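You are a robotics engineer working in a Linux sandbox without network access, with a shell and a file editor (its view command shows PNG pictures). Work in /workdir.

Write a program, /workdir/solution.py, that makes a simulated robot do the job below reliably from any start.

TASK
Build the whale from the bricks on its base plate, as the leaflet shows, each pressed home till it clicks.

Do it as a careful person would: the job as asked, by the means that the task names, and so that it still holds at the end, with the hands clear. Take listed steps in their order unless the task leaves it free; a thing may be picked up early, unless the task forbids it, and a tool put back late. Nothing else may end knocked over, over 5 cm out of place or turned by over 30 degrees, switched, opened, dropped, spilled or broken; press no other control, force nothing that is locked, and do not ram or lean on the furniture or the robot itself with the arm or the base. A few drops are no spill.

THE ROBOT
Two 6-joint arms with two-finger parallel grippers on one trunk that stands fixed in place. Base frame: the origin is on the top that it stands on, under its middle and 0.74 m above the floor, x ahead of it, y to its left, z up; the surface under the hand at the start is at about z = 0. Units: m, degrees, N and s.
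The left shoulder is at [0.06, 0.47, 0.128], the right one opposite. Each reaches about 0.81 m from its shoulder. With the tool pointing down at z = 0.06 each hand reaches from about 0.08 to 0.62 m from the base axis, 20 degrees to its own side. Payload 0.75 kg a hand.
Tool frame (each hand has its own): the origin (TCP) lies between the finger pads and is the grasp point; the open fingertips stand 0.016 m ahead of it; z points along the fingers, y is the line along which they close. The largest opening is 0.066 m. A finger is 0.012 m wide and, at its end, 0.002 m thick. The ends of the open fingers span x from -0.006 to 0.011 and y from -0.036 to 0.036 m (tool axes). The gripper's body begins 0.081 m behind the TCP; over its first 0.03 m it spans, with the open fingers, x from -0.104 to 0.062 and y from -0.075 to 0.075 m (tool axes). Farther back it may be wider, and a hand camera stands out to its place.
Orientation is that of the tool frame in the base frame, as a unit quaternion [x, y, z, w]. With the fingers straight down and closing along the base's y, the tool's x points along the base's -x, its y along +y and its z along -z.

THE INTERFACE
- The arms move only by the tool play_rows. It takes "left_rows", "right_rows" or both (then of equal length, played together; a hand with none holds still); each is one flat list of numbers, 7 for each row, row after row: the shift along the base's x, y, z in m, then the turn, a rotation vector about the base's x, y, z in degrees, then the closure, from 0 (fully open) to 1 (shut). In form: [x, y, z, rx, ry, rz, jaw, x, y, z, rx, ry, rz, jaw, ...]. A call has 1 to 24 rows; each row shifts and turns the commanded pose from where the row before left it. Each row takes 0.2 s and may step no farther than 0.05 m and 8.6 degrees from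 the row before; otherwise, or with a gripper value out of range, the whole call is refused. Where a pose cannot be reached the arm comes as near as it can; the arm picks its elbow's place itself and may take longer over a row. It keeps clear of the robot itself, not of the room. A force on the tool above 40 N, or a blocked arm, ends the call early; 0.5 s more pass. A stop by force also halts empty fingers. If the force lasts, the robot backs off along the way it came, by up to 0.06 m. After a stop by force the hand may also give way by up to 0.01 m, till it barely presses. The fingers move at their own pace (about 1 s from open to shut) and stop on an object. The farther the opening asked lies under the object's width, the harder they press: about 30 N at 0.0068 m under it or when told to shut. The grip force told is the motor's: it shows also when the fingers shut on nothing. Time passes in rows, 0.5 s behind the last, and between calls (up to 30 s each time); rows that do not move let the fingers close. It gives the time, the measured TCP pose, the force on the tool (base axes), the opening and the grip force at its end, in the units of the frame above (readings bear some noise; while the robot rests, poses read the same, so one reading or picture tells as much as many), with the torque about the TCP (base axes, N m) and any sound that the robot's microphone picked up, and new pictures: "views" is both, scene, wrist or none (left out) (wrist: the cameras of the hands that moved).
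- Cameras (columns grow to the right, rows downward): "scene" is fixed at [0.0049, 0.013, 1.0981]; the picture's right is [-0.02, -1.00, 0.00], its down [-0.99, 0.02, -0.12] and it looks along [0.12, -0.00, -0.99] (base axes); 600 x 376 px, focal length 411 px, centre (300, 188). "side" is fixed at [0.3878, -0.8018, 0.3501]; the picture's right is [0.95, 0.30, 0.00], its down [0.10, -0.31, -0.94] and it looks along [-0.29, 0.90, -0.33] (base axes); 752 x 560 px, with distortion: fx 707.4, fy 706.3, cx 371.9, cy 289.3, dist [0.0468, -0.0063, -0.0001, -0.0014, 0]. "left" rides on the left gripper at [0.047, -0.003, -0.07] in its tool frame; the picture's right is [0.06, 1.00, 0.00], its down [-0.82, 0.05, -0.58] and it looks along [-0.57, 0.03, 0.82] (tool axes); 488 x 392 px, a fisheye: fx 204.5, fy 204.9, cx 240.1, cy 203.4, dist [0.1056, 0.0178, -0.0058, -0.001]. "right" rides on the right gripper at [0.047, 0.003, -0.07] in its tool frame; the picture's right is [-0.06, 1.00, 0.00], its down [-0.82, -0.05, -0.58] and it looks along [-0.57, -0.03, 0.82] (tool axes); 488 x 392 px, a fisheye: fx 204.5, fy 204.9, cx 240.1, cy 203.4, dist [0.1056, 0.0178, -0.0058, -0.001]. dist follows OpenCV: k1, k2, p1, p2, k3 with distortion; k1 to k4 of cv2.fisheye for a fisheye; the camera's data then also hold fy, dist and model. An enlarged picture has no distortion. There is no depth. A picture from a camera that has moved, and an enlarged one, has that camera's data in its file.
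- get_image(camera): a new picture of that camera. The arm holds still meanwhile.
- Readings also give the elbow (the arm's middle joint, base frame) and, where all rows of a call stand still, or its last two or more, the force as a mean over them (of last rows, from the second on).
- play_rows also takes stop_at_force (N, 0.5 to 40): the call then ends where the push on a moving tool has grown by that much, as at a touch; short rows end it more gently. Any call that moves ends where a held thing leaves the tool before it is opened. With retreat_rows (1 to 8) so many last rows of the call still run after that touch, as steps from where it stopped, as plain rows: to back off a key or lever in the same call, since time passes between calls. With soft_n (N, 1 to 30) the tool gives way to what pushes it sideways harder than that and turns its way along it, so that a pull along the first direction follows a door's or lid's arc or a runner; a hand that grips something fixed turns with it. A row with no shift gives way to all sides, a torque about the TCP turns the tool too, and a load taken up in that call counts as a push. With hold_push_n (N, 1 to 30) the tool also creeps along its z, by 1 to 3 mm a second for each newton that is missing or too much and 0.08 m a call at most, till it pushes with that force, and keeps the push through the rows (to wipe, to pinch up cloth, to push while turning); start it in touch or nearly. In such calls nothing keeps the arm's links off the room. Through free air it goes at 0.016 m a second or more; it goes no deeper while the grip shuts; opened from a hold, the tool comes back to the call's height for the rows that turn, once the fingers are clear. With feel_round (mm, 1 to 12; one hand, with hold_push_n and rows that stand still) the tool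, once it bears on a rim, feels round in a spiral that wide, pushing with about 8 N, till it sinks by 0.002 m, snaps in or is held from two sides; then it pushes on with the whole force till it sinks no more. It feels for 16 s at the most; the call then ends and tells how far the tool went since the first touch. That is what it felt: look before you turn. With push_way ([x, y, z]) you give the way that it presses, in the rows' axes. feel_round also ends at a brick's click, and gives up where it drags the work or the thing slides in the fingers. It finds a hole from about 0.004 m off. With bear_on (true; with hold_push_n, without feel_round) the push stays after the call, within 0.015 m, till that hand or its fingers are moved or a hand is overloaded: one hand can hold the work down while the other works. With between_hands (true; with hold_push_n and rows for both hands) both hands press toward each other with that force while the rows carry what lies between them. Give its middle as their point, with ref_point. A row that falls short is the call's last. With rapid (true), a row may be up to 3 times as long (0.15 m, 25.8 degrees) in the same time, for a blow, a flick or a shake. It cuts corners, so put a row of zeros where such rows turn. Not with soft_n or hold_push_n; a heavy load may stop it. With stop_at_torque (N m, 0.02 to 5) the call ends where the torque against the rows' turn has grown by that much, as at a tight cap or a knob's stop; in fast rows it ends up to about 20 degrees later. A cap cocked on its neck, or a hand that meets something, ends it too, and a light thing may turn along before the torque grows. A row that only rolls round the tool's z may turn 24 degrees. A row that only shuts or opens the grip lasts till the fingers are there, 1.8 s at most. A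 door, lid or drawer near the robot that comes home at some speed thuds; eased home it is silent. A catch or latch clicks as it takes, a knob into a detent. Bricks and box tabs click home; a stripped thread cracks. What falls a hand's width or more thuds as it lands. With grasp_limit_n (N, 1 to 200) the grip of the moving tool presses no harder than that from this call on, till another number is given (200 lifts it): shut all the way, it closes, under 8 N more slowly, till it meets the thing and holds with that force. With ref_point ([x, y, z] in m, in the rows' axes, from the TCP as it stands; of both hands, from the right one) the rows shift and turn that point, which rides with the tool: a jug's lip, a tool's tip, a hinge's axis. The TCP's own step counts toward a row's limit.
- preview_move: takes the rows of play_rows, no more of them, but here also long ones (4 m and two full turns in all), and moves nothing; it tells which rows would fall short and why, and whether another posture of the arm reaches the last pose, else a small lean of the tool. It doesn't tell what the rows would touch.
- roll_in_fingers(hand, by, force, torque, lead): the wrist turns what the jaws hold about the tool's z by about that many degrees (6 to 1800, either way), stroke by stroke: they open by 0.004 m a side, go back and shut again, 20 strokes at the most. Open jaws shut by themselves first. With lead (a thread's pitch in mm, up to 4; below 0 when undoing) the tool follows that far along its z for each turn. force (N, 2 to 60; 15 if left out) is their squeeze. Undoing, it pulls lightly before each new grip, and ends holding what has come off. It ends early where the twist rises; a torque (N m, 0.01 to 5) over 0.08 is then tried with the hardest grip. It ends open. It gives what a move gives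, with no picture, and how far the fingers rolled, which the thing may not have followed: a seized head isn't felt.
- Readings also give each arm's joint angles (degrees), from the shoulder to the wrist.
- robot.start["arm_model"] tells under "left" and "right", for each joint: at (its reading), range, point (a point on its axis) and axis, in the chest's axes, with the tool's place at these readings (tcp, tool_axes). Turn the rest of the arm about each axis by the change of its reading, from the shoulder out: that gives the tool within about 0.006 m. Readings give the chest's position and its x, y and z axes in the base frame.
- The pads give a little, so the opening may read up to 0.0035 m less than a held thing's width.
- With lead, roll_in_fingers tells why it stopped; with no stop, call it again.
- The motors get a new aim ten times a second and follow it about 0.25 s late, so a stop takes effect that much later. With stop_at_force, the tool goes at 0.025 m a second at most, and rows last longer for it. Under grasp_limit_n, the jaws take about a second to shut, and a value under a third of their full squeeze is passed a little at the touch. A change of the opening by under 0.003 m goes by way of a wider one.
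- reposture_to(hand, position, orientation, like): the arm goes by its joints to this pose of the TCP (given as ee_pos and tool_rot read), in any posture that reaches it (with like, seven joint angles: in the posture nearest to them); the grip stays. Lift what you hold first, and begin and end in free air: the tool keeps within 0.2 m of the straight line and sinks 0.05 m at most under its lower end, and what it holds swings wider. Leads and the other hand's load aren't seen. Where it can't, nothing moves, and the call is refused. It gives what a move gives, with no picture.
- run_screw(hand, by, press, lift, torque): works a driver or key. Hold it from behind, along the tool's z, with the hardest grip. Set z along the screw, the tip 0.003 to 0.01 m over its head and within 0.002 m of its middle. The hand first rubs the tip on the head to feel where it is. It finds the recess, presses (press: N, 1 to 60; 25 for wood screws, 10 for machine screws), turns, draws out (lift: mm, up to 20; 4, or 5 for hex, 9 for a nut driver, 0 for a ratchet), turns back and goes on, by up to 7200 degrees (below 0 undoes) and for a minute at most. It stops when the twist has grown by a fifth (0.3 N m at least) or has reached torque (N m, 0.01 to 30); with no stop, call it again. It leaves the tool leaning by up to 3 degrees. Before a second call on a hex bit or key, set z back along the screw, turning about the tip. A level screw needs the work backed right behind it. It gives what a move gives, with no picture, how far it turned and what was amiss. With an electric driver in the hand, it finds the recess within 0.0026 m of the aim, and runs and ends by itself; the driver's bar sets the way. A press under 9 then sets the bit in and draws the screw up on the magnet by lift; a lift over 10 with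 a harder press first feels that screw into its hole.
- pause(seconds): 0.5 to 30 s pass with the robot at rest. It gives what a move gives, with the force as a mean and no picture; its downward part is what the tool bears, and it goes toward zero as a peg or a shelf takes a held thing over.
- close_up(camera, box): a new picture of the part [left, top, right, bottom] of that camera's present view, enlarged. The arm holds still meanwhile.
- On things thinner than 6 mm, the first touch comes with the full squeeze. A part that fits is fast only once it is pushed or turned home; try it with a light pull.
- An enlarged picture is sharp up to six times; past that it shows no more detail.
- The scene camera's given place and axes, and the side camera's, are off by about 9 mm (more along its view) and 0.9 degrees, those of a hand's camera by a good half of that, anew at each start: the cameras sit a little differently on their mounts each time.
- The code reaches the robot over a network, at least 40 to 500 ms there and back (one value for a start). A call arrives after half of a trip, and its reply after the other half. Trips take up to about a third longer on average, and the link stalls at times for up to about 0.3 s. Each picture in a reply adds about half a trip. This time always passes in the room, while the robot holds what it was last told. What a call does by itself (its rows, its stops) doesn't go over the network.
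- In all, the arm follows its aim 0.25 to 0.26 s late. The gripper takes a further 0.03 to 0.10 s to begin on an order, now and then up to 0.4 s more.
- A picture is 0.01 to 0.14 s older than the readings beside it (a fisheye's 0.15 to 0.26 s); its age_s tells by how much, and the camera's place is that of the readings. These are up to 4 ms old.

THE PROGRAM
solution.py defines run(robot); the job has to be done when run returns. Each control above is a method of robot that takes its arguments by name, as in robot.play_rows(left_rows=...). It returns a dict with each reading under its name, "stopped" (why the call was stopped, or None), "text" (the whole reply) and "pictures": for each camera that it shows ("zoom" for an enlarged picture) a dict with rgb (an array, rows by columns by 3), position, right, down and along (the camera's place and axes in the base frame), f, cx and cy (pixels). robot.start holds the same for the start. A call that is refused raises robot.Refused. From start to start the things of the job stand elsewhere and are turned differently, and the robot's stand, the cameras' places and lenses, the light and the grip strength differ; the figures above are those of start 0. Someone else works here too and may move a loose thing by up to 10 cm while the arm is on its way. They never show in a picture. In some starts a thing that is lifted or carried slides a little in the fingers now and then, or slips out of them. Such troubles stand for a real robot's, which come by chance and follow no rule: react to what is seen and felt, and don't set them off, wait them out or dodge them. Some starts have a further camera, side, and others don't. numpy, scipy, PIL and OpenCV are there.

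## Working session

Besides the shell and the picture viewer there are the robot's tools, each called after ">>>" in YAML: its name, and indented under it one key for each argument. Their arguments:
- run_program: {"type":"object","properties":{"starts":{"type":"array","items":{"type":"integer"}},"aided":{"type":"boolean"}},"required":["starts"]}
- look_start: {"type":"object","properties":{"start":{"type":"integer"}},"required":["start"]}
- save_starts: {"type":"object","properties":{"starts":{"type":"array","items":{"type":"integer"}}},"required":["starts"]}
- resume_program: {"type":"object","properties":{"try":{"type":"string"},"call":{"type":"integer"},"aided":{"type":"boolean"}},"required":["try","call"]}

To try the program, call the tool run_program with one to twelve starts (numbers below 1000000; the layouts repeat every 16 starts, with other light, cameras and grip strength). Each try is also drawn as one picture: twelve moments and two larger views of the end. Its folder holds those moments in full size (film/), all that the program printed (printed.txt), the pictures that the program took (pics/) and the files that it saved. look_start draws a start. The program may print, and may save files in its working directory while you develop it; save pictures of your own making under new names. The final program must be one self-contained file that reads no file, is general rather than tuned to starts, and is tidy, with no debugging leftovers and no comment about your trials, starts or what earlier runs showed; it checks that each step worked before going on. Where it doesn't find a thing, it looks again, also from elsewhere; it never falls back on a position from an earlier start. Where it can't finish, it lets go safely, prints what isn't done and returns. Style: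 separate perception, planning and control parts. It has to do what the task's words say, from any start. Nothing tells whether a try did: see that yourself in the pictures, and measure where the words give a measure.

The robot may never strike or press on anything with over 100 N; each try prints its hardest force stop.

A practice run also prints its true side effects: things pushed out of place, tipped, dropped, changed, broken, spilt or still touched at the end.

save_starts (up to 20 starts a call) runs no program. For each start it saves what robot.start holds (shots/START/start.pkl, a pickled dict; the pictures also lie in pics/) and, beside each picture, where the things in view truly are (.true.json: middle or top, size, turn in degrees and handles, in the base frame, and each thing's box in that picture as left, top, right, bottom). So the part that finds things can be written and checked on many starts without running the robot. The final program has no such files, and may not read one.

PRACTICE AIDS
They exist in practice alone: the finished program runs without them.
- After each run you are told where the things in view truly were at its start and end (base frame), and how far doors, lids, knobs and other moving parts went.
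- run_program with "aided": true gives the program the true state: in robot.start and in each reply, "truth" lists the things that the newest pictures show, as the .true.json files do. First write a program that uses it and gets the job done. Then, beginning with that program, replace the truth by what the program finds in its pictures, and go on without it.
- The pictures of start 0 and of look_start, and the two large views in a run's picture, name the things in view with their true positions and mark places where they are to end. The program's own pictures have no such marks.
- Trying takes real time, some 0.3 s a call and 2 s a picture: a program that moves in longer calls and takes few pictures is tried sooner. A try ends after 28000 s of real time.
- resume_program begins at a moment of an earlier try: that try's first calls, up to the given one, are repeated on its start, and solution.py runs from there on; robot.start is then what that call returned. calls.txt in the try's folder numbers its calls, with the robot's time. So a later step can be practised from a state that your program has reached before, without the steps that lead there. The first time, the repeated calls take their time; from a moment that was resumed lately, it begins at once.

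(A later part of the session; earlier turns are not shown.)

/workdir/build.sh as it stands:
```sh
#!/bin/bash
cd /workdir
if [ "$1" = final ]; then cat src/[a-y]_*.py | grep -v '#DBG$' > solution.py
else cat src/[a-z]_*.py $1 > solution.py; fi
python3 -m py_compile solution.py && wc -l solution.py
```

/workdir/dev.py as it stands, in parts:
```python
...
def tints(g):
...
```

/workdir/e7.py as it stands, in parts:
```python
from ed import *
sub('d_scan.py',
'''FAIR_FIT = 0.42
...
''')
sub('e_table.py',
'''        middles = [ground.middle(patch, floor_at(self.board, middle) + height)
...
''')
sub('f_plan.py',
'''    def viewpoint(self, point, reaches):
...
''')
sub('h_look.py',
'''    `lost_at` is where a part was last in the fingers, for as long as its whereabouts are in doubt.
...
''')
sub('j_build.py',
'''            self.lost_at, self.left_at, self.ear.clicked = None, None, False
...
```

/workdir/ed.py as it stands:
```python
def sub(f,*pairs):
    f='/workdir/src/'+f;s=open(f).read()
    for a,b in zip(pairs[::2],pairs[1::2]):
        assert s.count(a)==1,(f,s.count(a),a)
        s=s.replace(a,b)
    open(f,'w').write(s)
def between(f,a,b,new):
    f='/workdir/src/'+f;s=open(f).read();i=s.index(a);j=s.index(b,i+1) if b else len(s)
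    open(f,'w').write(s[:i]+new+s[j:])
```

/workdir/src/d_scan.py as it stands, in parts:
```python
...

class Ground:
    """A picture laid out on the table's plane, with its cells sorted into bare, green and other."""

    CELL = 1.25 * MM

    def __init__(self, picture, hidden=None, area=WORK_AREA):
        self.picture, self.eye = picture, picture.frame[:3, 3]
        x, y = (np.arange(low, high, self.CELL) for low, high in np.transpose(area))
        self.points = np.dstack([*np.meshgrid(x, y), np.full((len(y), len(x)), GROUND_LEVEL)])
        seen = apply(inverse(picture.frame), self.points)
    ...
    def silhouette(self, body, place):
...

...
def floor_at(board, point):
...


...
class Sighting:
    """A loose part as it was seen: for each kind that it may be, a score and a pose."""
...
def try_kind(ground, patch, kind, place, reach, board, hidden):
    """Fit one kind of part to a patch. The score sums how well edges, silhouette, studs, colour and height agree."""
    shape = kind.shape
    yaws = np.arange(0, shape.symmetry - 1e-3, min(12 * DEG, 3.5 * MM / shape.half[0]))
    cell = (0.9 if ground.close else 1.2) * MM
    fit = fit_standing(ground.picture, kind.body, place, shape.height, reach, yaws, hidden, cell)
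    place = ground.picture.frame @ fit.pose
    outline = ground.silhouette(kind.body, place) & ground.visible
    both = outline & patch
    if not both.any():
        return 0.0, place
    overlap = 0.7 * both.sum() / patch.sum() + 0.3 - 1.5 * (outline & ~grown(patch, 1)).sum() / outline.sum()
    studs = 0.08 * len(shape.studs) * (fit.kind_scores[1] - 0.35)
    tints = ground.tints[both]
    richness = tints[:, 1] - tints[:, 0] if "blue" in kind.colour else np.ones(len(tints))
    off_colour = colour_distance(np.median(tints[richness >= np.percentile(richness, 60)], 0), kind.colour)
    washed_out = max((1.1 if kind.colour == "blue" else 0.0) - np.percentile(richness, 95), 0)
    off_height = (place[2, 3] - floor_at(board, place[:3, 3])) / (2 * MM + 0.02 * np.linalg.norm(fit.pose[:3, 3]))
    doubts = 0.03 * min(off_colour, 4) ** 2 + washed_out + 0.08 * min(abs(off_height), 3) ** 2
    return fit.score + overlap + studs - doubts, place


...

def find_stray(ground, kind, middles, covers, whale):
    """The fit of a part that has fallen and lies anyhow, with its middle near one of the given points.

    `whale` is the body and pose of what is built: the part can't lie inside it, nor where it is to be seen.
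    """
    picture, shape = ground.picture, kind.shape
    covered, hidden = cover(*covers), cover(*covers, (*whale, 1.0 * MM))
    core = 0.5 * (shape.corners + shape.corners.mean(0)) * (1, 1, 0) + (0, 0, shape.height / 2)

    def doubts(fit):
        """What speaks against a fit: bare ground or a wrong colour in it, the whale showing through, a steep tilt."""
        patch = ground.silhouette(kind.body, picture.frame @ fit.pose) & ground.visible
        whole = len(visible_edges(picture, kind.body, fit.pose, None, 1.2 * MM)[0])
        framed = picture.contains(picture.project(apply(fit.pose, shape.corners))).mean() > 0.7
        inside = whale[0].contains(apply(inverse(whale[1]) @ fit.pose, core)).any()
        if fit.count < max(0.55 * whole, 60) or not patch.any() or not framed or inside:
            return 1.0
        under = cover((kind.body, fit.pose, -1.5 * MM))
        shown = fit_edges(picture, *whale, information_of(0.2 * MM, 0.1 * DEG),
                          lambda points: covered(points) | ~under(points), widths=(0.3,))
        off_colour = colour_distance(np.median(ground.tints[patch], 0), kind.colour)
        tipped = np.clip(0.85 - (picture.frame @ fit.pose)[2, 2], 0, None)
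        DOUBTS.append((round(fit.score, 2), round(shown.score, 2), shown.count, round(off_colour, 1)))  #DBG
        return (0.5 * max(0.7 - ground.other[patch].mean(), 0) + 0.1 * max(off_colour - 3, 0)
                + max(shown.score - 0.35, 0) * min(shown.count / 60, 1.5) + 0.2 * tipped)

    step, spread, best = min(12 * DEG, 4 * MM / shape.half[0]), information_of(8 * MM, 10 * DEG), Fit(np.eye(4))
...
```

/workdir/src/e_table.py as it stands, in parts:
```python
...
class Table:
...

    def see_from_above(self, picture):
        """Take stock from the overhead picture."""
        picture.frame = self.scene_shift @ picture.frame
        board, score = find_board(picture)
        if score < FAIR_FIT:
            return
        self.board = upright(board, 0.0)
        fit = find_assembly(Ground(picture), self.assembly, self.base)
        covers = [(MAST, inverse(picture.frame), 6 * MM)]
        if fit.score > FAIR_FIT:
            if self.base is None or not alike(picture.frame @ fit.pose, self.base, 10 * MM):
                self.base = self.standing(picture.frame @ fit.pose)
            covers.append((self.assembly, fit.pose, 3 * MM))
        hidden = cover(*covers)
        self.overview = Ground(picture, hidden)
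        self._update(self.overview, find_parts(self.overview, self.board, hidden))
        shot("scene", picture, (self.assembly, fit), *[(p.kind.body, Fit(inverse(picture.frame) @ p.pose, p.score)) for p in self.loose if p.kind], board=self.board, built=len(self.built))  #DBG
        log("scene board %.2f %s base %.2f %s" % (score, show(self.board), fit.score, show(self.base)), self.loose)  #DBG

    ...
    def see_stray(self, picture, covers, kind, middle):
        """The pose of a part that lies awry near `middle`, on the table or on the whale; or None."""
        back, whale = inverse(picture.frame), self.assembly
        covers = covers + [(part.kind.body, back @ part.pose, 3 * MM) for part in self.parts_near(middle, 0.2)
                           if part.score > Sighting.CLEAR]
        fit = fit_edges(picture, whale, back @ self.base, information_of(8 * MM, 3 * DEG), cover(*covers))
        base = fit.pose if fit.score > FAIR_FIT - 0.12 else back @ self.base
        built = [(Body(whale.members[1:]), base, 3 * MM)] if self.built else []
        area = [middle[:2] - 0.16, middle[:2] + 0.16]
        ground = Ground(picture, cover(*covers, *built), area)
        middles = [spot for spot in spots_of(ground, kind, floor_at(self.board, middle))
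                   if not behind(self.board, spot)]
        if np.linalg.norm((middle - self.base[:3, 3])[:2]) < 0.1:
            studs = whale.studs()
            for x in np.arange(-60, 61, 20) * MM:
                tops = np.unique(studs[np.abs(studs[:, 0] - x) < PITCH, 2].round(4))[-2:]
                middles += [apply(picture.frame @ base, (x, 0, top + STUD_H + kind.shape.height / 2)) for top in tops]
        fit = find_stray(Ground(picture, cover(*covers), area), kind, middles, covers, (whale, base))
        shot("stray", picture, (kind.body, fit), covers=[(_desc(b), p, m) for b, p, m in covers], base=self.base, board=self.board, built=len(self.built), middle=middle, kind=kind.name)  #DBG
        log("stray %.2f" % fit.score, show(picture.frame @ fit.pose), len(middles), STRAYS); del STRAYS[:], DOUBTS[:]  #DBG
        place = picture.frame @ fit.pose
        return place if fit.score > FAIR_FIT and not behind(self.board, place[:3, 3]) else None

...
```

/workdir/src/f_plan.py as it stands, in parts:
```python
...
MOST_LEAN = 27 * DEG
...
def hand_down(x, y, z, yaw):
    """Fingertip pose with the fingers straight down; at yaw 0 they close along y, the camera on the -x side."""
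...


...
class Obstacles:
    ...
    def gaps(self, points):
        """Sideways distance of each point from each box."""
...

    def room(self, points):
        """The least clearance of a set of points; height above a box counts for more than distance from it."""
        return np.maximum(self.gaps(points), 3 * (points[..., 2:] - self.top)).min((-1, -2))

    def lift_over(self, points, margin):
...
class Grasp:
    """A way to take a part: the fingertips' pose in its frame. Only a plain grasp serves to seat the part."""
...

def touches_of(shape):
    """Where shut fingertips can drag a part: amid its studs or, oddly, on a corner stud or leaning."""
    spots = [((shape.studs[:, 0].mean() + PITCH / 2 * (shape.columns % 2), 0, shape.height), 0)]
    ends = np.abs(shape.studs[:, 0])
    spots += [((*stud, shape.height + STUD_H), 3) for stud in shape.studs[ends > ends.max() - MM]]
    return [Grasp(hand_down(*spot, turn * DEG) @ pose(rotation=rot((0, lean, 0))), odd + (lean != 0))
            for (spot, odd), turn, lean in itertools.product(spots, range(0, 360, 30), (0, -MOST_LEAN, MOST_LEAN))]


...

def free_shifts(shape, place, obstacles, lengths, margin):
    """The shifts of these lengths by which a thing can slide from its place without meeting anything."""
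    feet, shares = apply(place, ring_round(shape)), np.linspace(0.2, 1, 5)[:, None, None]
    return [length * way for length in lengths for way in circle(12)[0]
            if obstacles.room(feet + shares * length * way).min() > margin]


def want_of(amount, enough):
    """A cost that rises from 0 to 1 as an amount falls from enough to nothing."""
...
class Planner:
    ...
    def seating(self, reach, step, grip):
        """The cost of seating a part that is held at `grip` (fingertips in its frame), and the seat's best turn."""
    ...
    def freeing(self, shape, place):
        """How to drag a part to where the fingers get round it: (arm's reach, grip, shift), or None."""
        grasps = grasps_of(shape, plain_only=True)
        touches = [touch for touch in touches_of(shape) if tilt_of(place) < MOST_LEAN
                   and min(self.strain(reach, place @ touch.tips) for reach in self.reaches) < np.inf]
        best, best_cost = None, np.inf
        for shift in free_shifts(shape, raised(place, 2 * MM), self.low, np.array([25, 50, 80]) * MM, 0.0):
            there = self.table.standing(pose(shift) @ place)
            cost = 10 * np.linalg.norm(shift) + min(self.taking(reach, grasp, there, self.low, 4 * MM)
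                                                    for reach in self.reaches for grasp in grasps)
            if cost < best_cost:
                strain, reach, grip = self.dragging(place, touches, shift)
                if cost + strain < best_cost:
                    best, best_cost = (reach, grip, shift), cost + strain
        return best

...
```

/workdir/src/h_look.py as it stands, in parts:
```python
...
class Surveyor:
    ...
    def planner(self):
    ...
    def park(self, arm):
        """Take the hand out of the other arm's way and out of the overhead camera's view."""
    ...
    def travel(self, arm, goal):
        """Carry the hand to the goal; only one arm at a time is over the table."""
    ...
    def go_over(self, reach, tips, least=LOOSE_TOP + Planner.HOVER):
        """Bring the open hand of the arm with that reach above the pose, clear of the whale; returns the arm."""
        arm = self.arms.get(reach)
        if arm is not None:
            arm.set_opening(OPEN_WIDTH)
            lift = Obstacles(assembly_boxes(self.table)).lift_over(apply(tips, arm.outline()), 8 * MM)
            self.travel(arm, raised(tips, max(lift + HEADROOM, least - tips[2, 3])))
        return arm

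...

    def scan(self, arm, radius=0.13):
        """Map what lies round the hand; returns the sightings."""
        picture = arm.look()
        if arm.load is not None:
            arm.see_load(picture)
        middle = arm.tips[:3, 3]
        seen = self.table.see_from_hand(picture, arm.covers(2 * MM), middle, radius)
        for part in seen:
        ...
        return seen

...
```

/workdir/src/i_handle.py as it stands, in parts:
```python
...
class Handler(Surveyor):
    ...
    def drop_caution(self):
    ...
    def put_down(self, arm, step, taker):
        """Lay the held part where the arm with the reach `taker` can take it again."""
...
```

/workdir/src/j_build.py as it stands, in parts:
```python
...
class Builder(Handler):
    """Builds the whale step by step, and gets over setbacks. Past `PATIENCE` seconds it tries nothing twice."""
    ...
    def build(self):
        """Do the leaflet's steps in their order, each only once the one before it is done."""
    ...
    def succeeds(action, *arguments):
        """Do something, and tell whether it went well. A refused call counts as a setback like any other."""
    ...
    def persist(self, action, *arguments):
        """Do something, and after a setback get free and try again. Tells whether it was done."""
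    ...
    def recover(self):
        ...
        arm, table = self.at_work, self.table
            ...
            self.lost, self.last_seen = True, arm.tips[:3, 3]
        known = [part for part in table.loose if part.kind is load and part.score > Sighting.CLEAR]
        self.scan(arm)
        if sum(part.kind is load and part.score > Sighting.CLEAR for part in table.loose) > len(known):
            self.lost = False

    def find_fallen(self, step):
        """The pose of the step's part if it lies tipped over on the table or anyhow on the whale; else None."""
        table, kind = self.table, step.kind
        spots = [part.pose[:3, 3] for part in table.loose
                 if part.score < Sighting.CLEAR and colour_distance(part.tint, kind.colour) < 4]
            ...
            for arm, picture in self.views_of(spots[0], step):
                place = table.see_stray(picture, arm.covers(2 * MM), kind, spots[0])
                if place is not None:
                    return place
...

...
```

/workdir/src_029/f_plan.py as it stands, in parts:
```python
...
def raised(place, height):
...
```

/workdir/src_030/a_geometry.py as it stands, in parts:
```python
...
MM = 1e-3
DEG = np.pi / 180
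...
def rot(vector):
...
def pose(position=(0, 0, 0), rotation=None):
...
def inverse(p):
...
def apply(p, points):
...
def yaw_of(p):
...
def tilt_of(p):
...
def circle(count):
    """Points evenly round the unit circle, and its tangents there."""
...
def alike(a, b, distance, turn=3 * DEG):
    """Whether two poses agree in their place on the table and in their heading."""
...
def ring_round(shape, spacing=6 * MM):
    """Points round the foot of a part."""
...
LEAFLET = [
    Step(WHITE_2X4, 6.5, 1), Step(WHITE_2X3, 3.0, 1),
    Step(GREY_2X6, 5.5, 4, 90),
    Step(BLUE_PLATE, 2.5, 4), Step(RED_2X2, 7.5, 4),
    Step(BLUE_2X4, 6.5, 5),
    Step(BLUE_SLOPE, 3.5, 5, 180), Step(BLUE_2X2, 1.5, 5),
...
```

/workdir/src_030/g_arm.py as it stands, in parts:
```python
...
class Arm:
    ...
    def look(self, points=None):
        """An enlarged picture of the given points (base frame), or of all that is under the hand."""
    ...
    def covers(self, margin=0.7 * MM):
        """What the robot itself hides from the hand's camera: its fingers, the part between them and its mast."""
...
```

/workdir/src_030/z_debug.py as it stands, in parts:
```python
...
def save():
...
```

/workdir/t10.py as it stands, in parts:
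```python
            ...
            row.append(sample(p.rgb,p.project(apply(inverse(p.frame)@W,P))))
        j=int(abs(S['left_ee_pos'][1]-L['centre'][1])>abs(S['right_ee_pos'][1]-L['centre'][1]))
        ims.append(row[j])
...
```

```bash
cd /workdir && cat > e8.py <<'E'
from ed import *
sub('d_scan.py',
'''class Ground:
''','''def paleness(tints, colour):
    """How far even the richest of the tints fall short of a true blue, if that is the colour: glare and grey look alike."""
    return max((1.1 if colour == "blue" else 0.0) - np.percentile(np.abs(tints[:, 1] - tints[:, 0]), 95), 0)


class Ground:
'''.replace('if that is the colour: glare and grey look alike','for a blue part; blue in glare looks grey'),
'''    washed_out = max((1.1 if kind.colour == "blue" else 0.0) - np.percentile(richness, 95), 0)
''','',
'''min(off_colour, 4) ** 2 + washed_out + 0.08''','''min(off_colour, 4) ** 2 + paleness(tints, kind.colour) + 0.08''',
'''def find_stray(ground, kind, middles, covers, whale):
''','''def find_stray(ground, kind, middles, covers, whale, board):
''',
'''        """What speaks against a fit: bare ground or a wrong colour in it, the whale showing through, a steep tilt."""
        patch = ground.silhouette(kind.body, picture.frame @ fit.pose) & ground.visible
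''','''        """What speaks against a fit: bare ground or a wrong colour in it, the whale showing through, an odd lie."""
        place = picture.frame @ fit.pose
        patch = ground.silhouette(kind.body, place) & ground.visible
''',
'''        if fit.count < max(0.55 * whole, 60) or not patch.any() or not framed or inside:
''','''        sunk = apply(place, core)[:, 2].mean() - shape.height / 2 < floor_at(board, place[:3, 3]) - 8 * MM
        if fit.count < max(0.55 * whole, 60) or not patch.any() or not framed or inside or sunk:
''',
'''        tipped = np.clip(0.85 - (picture.frame @ fit.pose)[2, 2], 0, None)
''','',
'''                + max(shown.score - 0.35, 0) * min(shown.count / 60, 1.5) + 0.2 * tipped)
''','''                + 0.5 * paleness(ground.tints[patch], kind.colour) + 0.2 * max(0.85 - place[2, 2], 0)
                + max(shown.score - 0.35, 0) * min(shown.count / 60, 1.5))
''')
sub('e_table.py',
'''kind, middles, covers, (whale, base))''','''kind, middles, covers, (whale, base), self.board)''',
'''    def see_from_above(self, picture):
''','''    def count(self, kind):
        """How many loose parts are clearly of that kind."""
        return sum(part.kind is kind and part.score > Sighting.CLEAR for part in self.loose)

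    def has_turned_up(self, kind, before):
        """Whether more parts of that kind are known than `before`, and all that the leaflet still asks for."""
        return self.count(kind) >= max(before + 1, sum(step.kind is kind for step in LEAFLET[len(self.built):]))

    def see_from_above(self, picture):
''')
sub('f_plan.py',
'''    def room(self, points):
        """The least clearance of a set of points; height above a box counts for more than distance from it."""
        return np.maximum(self.gaps(points), 3 * (points[..., 2:] - self.top)).min((-1, -2))
''','''    def rooms(self, points):
        """The clearance of a set of points from each box; height above a box counts for more than distance from it."""
        return np.maximum(self.gaps(points), 3 * (points[..., 2:] - self.top)).min(-2)

    def room(self, points):
        return self.rooms(points).min(-1)
''',
'''def touches_of(shape):
    """Where shut fingertips can drag a part: amid its studs or, oddly, on a corner stud or leaning."""
''','''def touches_of(shape, place):
    """Where shut fingertips can drag the part at `place`: amid its studs or, oddly, on a corner stud or leaning."""
''',
'''    return [Grasp(hand_down(*spot, turn * DEG) @ pose(rotation=rot((0, lean, 0))), odd + (lean != 0))
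            for (spot, odd), turn, lean in itertools.product(spots, range(0, 360, 30), (0, -MOST_LEAN, MOST_LEAN))]
''','''    touches = []
    for (spot, odd), turn, lean in itertools.product(spots, range(0, 360, 30), (0, -MOST_LEAN, MOST_LEAN)):
        tips = hand_down(*apply(place, spot), yaw_of(place) + turn * DEG) @ pose(rotation=rot((0, lean, 0)))
        touches.append(Grasp(inverse(place) @ tips, odd + (lean != 0)))
    return touches
''',
'''def free_shifts(shape, place, obstacles, lengths, margin):
    """The shifts of these lengths by which a thing can slide from its place without meeting anything."""
    feet, shares = apply(place, ring_round(shape)), np.linspace(0.2, 1, 5)[:, None, None]
    return [length * way for length in lengths for way in circle(12)[0]
            if obstacles.room(feet + shares * length * way).min() > margin]
''','''def free_shifts(shape, place, obstacles, lengths, margin):
    """The shifts of these lengths by which a thing can slide on; if it is tilted, also off what it lies on."""
    feet, shares = apply(place, ring_round(shape)), np.linspace(0.2, 1, 5)[:, None, None]
    if tilt_of(place) > 1 * DEG:
        margin = np.minimum(obstacles.rooms(feet) - 3 * MM, margin)
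    return [length * way for length in lengths for way in circle(12)[0]
            if (obstacles.rooms(feet + shares * length * way) > margin).all()]
''',
'''touches_of(shape) if tilt_of(place) < MOST_LEAN
''','''touches_of(shape, place) if tilt_of(place) < 40 * DEG
''',
'''free_shifts(shape, raised(place, 2 * MM), self.low''','''free_shifts(shape, place, self.low''')
sub('h_look.py',
'''    def scan(self, arm, radius=0.13):
        """Map what lies round the hand; returns the sightings."""
        picture = arm.look()
''','''    def scan(self, arm, radius=0.13, picture=None):
        """Map what lies round the hand; returns the sightings."""
        picture = picture or arm.look()
''',
'''                if arm is not None:
                    yield arm, arm.look()
''','''                if arm is not None:
                    picture = arm.look()
                    self.scan(arm, picture=picture)
                    yield arm, picture
''')
sub('j_build.py',
'''        known = [part for part in table.loose if part.kind is load and part.score > Sighting.CLEAR]
        self.scan(arm)
        if sum(part.kind is load and part.score > Sighting.CLEAR for part in table.loose) > len(known):
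            self.lost = False
''','''        known = table.count(load)
        self.scan(arm)
        if table.has_turned_up(load, known):
            self.lost = False
''',
'''        table, kind = self.table, step.kind
        spots =''','''        table, kind, known = self.table, step.kind, self.table.count(step.kind)
        spots =''',
'''                place = table.see_stray(picture, arm.covers(2 * MM), kind, spots[0])
''','''                if table.has_turned_up(kind, known):
                    return None
                place = table.see_stray(picture, arm.covers(2 * MM), kind, spots[0])
''')
E
python3 e8.py && python3 lint.py;  OMP_NUM_THREADS=1 python3 t47.py | head -12; cat t39.py
```

```text
unused arg edges _eye
unused arg edges _spacing
undefined set()
no docstring: []
2686 lines
182 (189 401 6.8 y-151 t16.7)     0 stray 0.55 (189 401 6.8 y-151 t16.7) 6 [((0,), 0.48, 380), ((20,), 0.55, 381)] 4.342110872268677
 rescue None 0.013898611068725586
 free ('(187 401 12.9 y-31 t27.0)', array([ 0.05, -0.01,  0.  ])) 0.3041520118713379
186 None     0 stray 0.42 (313 357 15.2 y77 t4.9) 4 [((0,), 0.33, 428), ((20,), 0.42, 318), ((40, 90), 0.42, 318), ((65,), 0.42, 318)] 8.590836524963379
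153 (148 81 -4.5 y87 t4.2)     0 stray 0.52 (148 81 -4.5 y87 t4.2) 4 [((0,), 0.52, 481), ((20,), 0.52, 481), ((40, 90), 0.52, 481), ((65,), 0.52, 481)] 8.046933650970459
 rescue (148 81 2.7 y-93 t2.7) 0.012342453002929688
 free ('(148 81 1.9 y-63 t0.0)', array([ 0.01, -0.02,  0.  ])) 3.396979570388794
[(190, 550), (236, 492), (282, 435), (303, 367), (309, 294), (314, 220), (319, 147), (325, 73), (330, 0)]
[(200, 450), (228, 381), (251, 311), (269, 239), (287, 167), (306, 96), (324, 24)]
[(100, 280), (146, 224), (192, 168), (238, 112), (284, 56), (330, 0)]
[(80, 280), (127, 228), (174, 175), (221, 122), (268, 70), (314, 18)]
from dev import *
import dev
import sys
ims=[]
KINDS={k.name:k for k in LOOSE_KINDS}
for a in sys.argv[1:]:
    run,*ns=a.split(':')
    S=load_shots(run)
    for n,s in S.items():
        if not any(i[0]=='stray' for i in s['items']) or (ns and str(n) not in ns): continue
        e=s['extra'];p=pic_of(s);tb=Table();tb.base=e['base'];tb.board=e['board']
        L=open('runs/%s/log.txt'%run).read().split('\n')
        i=[k for k,l in enumerate(L) if ' #%d '%n in l][0]
        built=int([l for l in L[:i] if '==== STEP' in l][-1].split()[3])
        tb.built=LEAFLET[:built];kind=LEAFLET[built].kind
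        covers=[(body_of(b),T,m) for b,T,m in e['covers']]
        if 'middle' in e: mid=e['middle']
        else:
            f=tb.see_base(p,covers,.3);tb.base=tb.standing(p.frame@f.pose);mid=tb.base[:3,3]
        t0=time.process_time()
        D=[];_l=dev.log
        dev.log=lambda *a: D.append((' '.join(map(str,a)),list(DOUBTS)))
        P=tb.see_stray(p,covers,kind,mid);print(run,n,kind.name,D[-1][0][:150],'\n    ',[tuple(float(x) for x in d) for d in D[-1][1]][-8:],'%.0fs'%(time.process_time()-t0))
        dev.log=_l
        if P is None: ims.append(draw(p,[]));continue
        print('    in seat frame',show(inverse(tb.base@LEAFLET[built].seat)@P))
        ims.append(draw(p,[(kind.body,inverse(p.frame)@P,None)]))
sheet(ims,3,size=420)
```

```bash
cd /workdir && python3 - <<'E'
from ed import *
sub('d_scan.py','+ 0.5 * paleness(','+ paleness(','place[:3, 3]) - 8 * MM','place[:3, 3]) - 9 * MM')
E
grep -l " stray " runs/02[6-9]*/log.txt | while read f; do echo $f $(grep -c " stray [0-9]" $f); done; R=$(grep -l " stray " runs/02[7-9]*/log.txt | cut -d/ -f2); for r in $R; do grep " stray [0-9]" runs/$r/log.txt | cut -c1-60 | sed "s/^/$r /"; done; OMP_NUM_THREADS=1 timeout 550 python3 t39.py $R 2>&1 | grep -v "^ " | cut -c1-110
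```

```text
runs/028_start65/log.txt 1
runs/028_start78/log.txt 1
runs/028_start79/log.txt 5
028_start65   698 stray 0.70 (322 -48 61.6 y88 t0.3) 14 [((0,), np.float
028_start78   380 stray 0.67 (380 -57 37.8 y95 t1.0) 15 [((0,), np.float
028_start79   401 stray 0.79 (275 126 34.9 y81 t2.1) 16 [((0,), np.float
028_start79   472 stray 0.00 (240 365 140.0 y-131 t34.3) 0 [((0,), 0.0, 
028_start79   516 stray 0.48 (334 300 22.2 y61 t76.8) 2 [((0,), np.float
028_start79   529 stray 0.48 (316 309 36.5 y59 t60.6) 2 [((0,), np.float
028_start79   543 stray 0.50 (317 309 35.7 y59 t59.9) 2 [((0,), np.float
028_start65 111 blue sloped brick stray 0.68 (322 -48 61.5 y88 t0.2) 14 [((0,), 0.68, 252)] 
028_start78 48 blue 2x4 plate stray 0.65 (380 -57 37.6 y95 t0.8) 15 [((0,), 0.65, 421)] 
028_start79 57 red 2x2 plate stray 0.57 (266 61 36.7 y-8 t4.1) 16 [((0,), 0.57, 256)] 
028_start79 65 red 2x2 plate stray 0.00 (240 365 140.0 y-131 t34.3) 0 [((0,), 0.0, 0), ((20,), 0.0, 0), ((40, 
028_start79 69 red 2x2 plate stray 0.54 (320 305 42.2 y62 t20.0) 6 [((0,), 0.54, 273)] 
028_start79 72 red 2x2 plate stray 0.55 (320 305 42.6 y62 t20.4) 6 [((0,), 0.55, 273)] 
028_start79 75 red 2x2 plate stray 0.53 (320 305 41.8 y151 t19.9) 6 [((0,), 0.53, 273), ((20,), 0.53, 273)] 
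```

View /workdir/v/l.png

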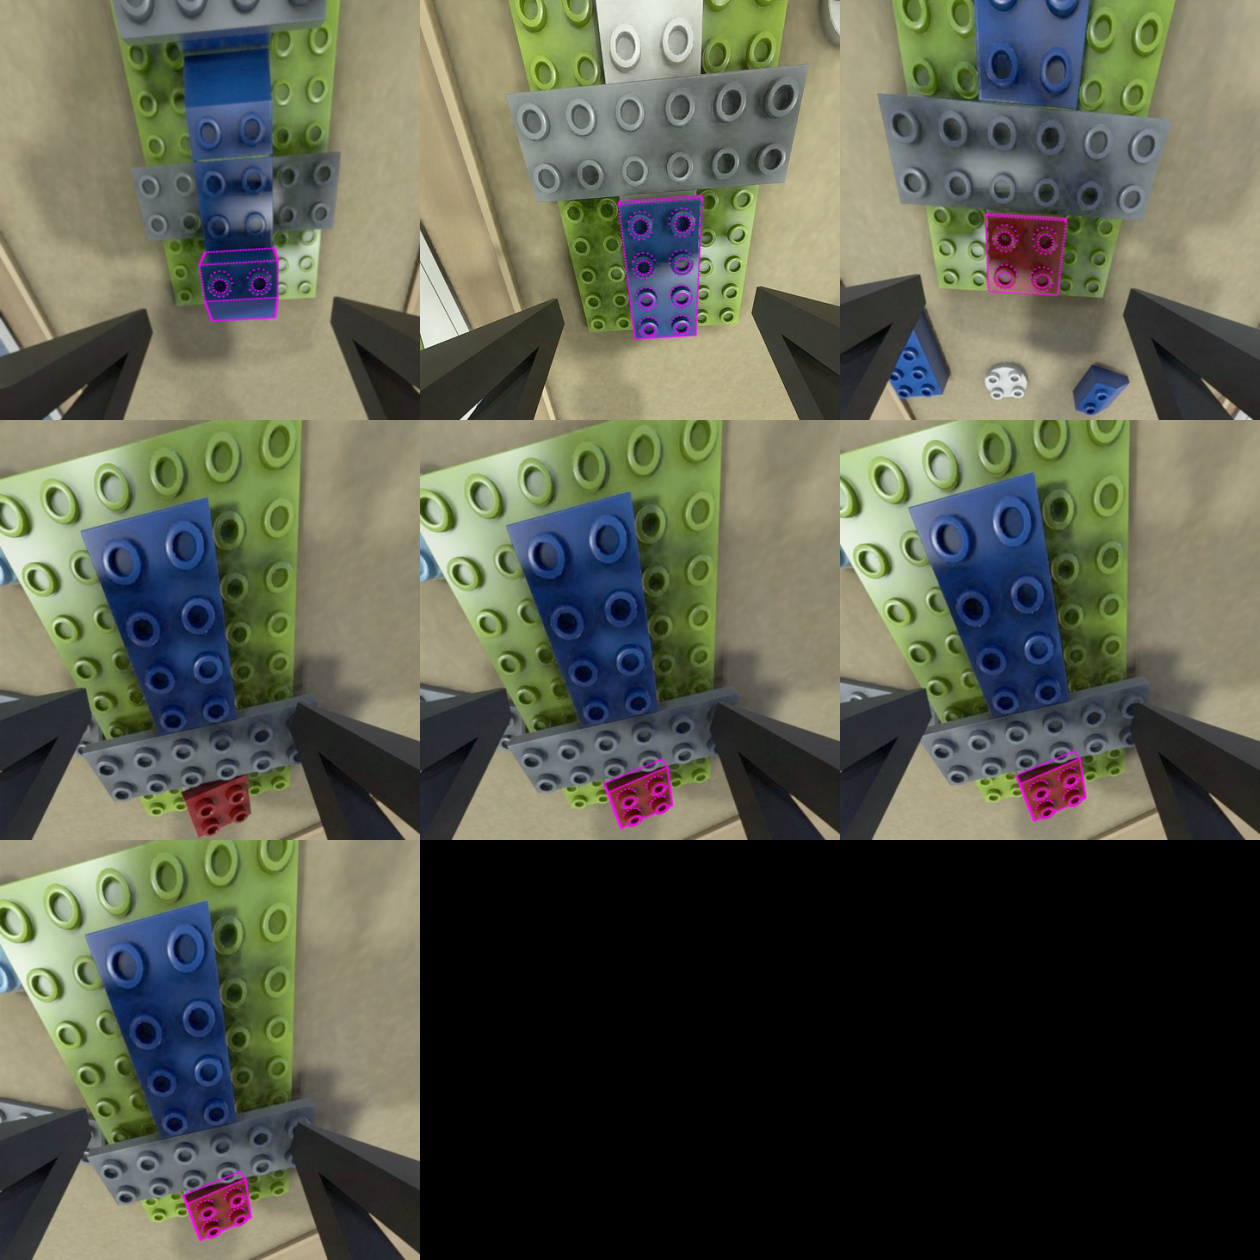

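```bash
cd /workdir; awk '$1>=360 && $1<=560' runs/028_start79/log.txt | grep -v "follow\|lies\|  hop" | cut -c1-170 | head -50
```

```text
  362   press 18 F [-0.9  2.1 24.3] click False
  364   press 33 F [ 1.6 -0.9 31.9] click False
  369   #53 seat
  369   base 0.60 moved (-2.9 -0.3 0.2 | 0.0 0.0 -0.4)
  369 SURE 0.60 gap 3.8 click False
  377   press 22 F [-2.9  6.2 26.1] click False
  381   #54 seat
  381   base 0.62 moved (-0.1 -0.2 -0.2 | -0.0 -0.0 0.0)
  381 SURE 0.61 gap 3.8 click False
  389   press 28 F [-0.1  0.  35.6] click False
  393   #55 seat
  393   base 0.61 moved (-0.1 -0.0 0.1 | 0.0 0.0 0.0)
  393 SURE 0.59 gap 3.9 click False
  393 SETBACK the red 2x2 plate is not seated
  398 rim (0.0 0.0 0.0 | 0.0 0.0 0.0)
  398   #56 scan
  398 scan [white round plate 1.43 (240 -42 9.2 y91 t0.7), blue sloped brick 1.66 (312 -59 5.3 y-27 t0.4)]
  398 travel left (265 62 75.6 y-99 t0.0)
  401   #57 base
  401 stray 0.79 (275 126 34.9 y81 t2.1) 16 [((0,), np.float64(0.7893508826704931), 95)]
  401 travel left (275 126 66.9 y-99 t0.3)
  409   #58 take
  409 take 0.62 (-1.2 -0.4 -0.6 | -1.3 0.5 0.3) [-0.1  -0.08  0.14 -0.09  0.07  4.04] leeway 232
  412 grip 30.5 (1.2 0.3 -0.4 | -0.1 -0.1 0.1)
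  414   #59 held
  414   held 0.50 slid (0.0 0.1 0.3 | -0.0 -0.4 -0.2) at [0.61 0.13 3.88]
  414 put down (352 20 8.0 y120 t0.0)
  414 travel left (352 20 49.3 y-60 t1.6)
  419   #60 held
  419   held 0.45 slid (-0.8 -0.1 0.8 | 0.8 -2.4 0.3) at [-0.24  0.01  4.64]
  419 rim (3.0 -0.0 0.0 | 0.0 0.0 0.0)
  419 scan []
  431 put down (340 260 8.0 y150 t0.0)
  431 travel left (340 260 50.0 y-30 t1.0)
  435   #61 held
  435   held 0.46 slid (0.8 0.4 -2.1 | -2.9 -0.2 -0.1) at [0.52 0.36 2.57]
  435 rim (0.5 -0.0 0.0 | 0.0 0.0 0.0)
  435 scan []
  445 put down (304 308 8.0 y150 t0.0)
  445 travel left (304 307 48.0 y-30 t2.5)
  448   #62 held
  448   held 0.46 slid (2.5 -0.3 -10.5 | -0.2 0.4 -0.2) at [ 3.04  0.11 -7.95]
  448 rim (0.0 0.0 0.0 | 0.0 0.0 0.0)
  448 scan []
  455 put down (256 344 8.0 y150 t0.0)
  455 travel left (258 342 46.2 y-30 t2.6)
  458   #63 held
  458   held 0.50 slid (0.7 0.1 -2.8 | 3.4 0.2 0.5) at [  3.71   0.21 -10.78]
  458 rim (0.0 0.0 0.0 | 0.0 0.0 0.0)
  458 scan []
```

```bash
cd /workdir && cat > ovd.py <<'E'
import random
STATE["until"]=800; STATE["most"]=60; STATE["drops"]=0
class Dropper:
    def __init__(self, robot): self.robot=robot; self.armed=False
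    def __getattr__(self, n): return getattr(self.robot, n)
    def play_rows(self, **kw):
        if self.armed:
            (key, flat), = kw.items(); rows=np.reshape(flat,(-1,7))
            if len(rows) >= 7 and rows[:,6].min()==1:
                n=len(rows); k=RNG.randint(1,n-3); rows=rows[:k+2].copy(); rows[k:,6]=0.3
                self.armed=False; STATE["drops"]-=1
                reply=dict(self.robot.play_rows(**{key: rows.ravel().tolist()})); reply["stopped"]="seeded drop"
                log("DROP row", k, "of", n, np.round(reply[key[:-4]+"ee_pos"],3)); return reply
        return self.robot.play_rows(**kw)
_travel=Builder.travel
def _t(self, arm, goal):
    if self.at_work not in (None, arm): self.park(self.at_work)
    self.robot.armed = arm.load is not None and STATE["drops"]>0
    try: _travel(self, arm, goal)
    finally: self.robot.armed=False
Builder.travel=_t
_add=Builder.add
def _a(self, step):
    if STATE.get("step") is not step: STATE["step"]=step; STATE["drops"]=STATE["per"]
    _add(self, step)
Builder.add=_a
def _seat(self, arm, step):
    seat = self.planner.seating(arm.reach, step, inverse(arm.held))[1]
    goal=self.table.base @ seat @ inverse(arm.held); goal[2,3]=0.05
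    if STATE["drops"]>0: self.travel(arm, goal)
    STATE["drops"]=0
    self.put_down(arm, step, arm.reach)
def run(robot):
    global RNG
    seed=int(robot.start["left_ee_pos"][0]*1e4)+int(robot.start["right_ee_pos"][1]*1e4)
    RNG=random.Random(seed)
    builder = Builder(Dropper(robot))
    if seed%5<2:
        print("mode A"); STATE["per"]=1; STATE["until"]=900
        builder.build()
    else:
        print("mode B"); STATE["per"]=2; Builder.seat=_seat; Builder.ATTEMPTS=6
        self=builder
        self.persist(self.get_bearings)
        self.persist(self.sweep, 0.85, lambda: sum(part.known for part in self.table.loose) >= len(LEAFLET))
        order=list(LEAFLET); RNG.shuffle(order)
        order.sort(key=lambda s: (s.kind.shape.columns>2)+1.5*RNG.random())
        for step in order:
            LEAFLET.remove(step); LEAFLET.insert(0,step)
            log("==== STEP 0", step.kind.name)
            self.drop_caution(); self.lost = self.ear.clicked = False
            self.last_seen, self.left_at, self.vantages = self.table.base[:3, 3], None, []
            ok=self.persist(self.add, step); print(step.kind.name, ok, round(STATE["clock"])); save()
            if not ok: self.succeeds(self.recover)
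    save(); print("clock", STATE["clock"])
E
./build.sh ovd.py
```

```text
2819 solution.py
```

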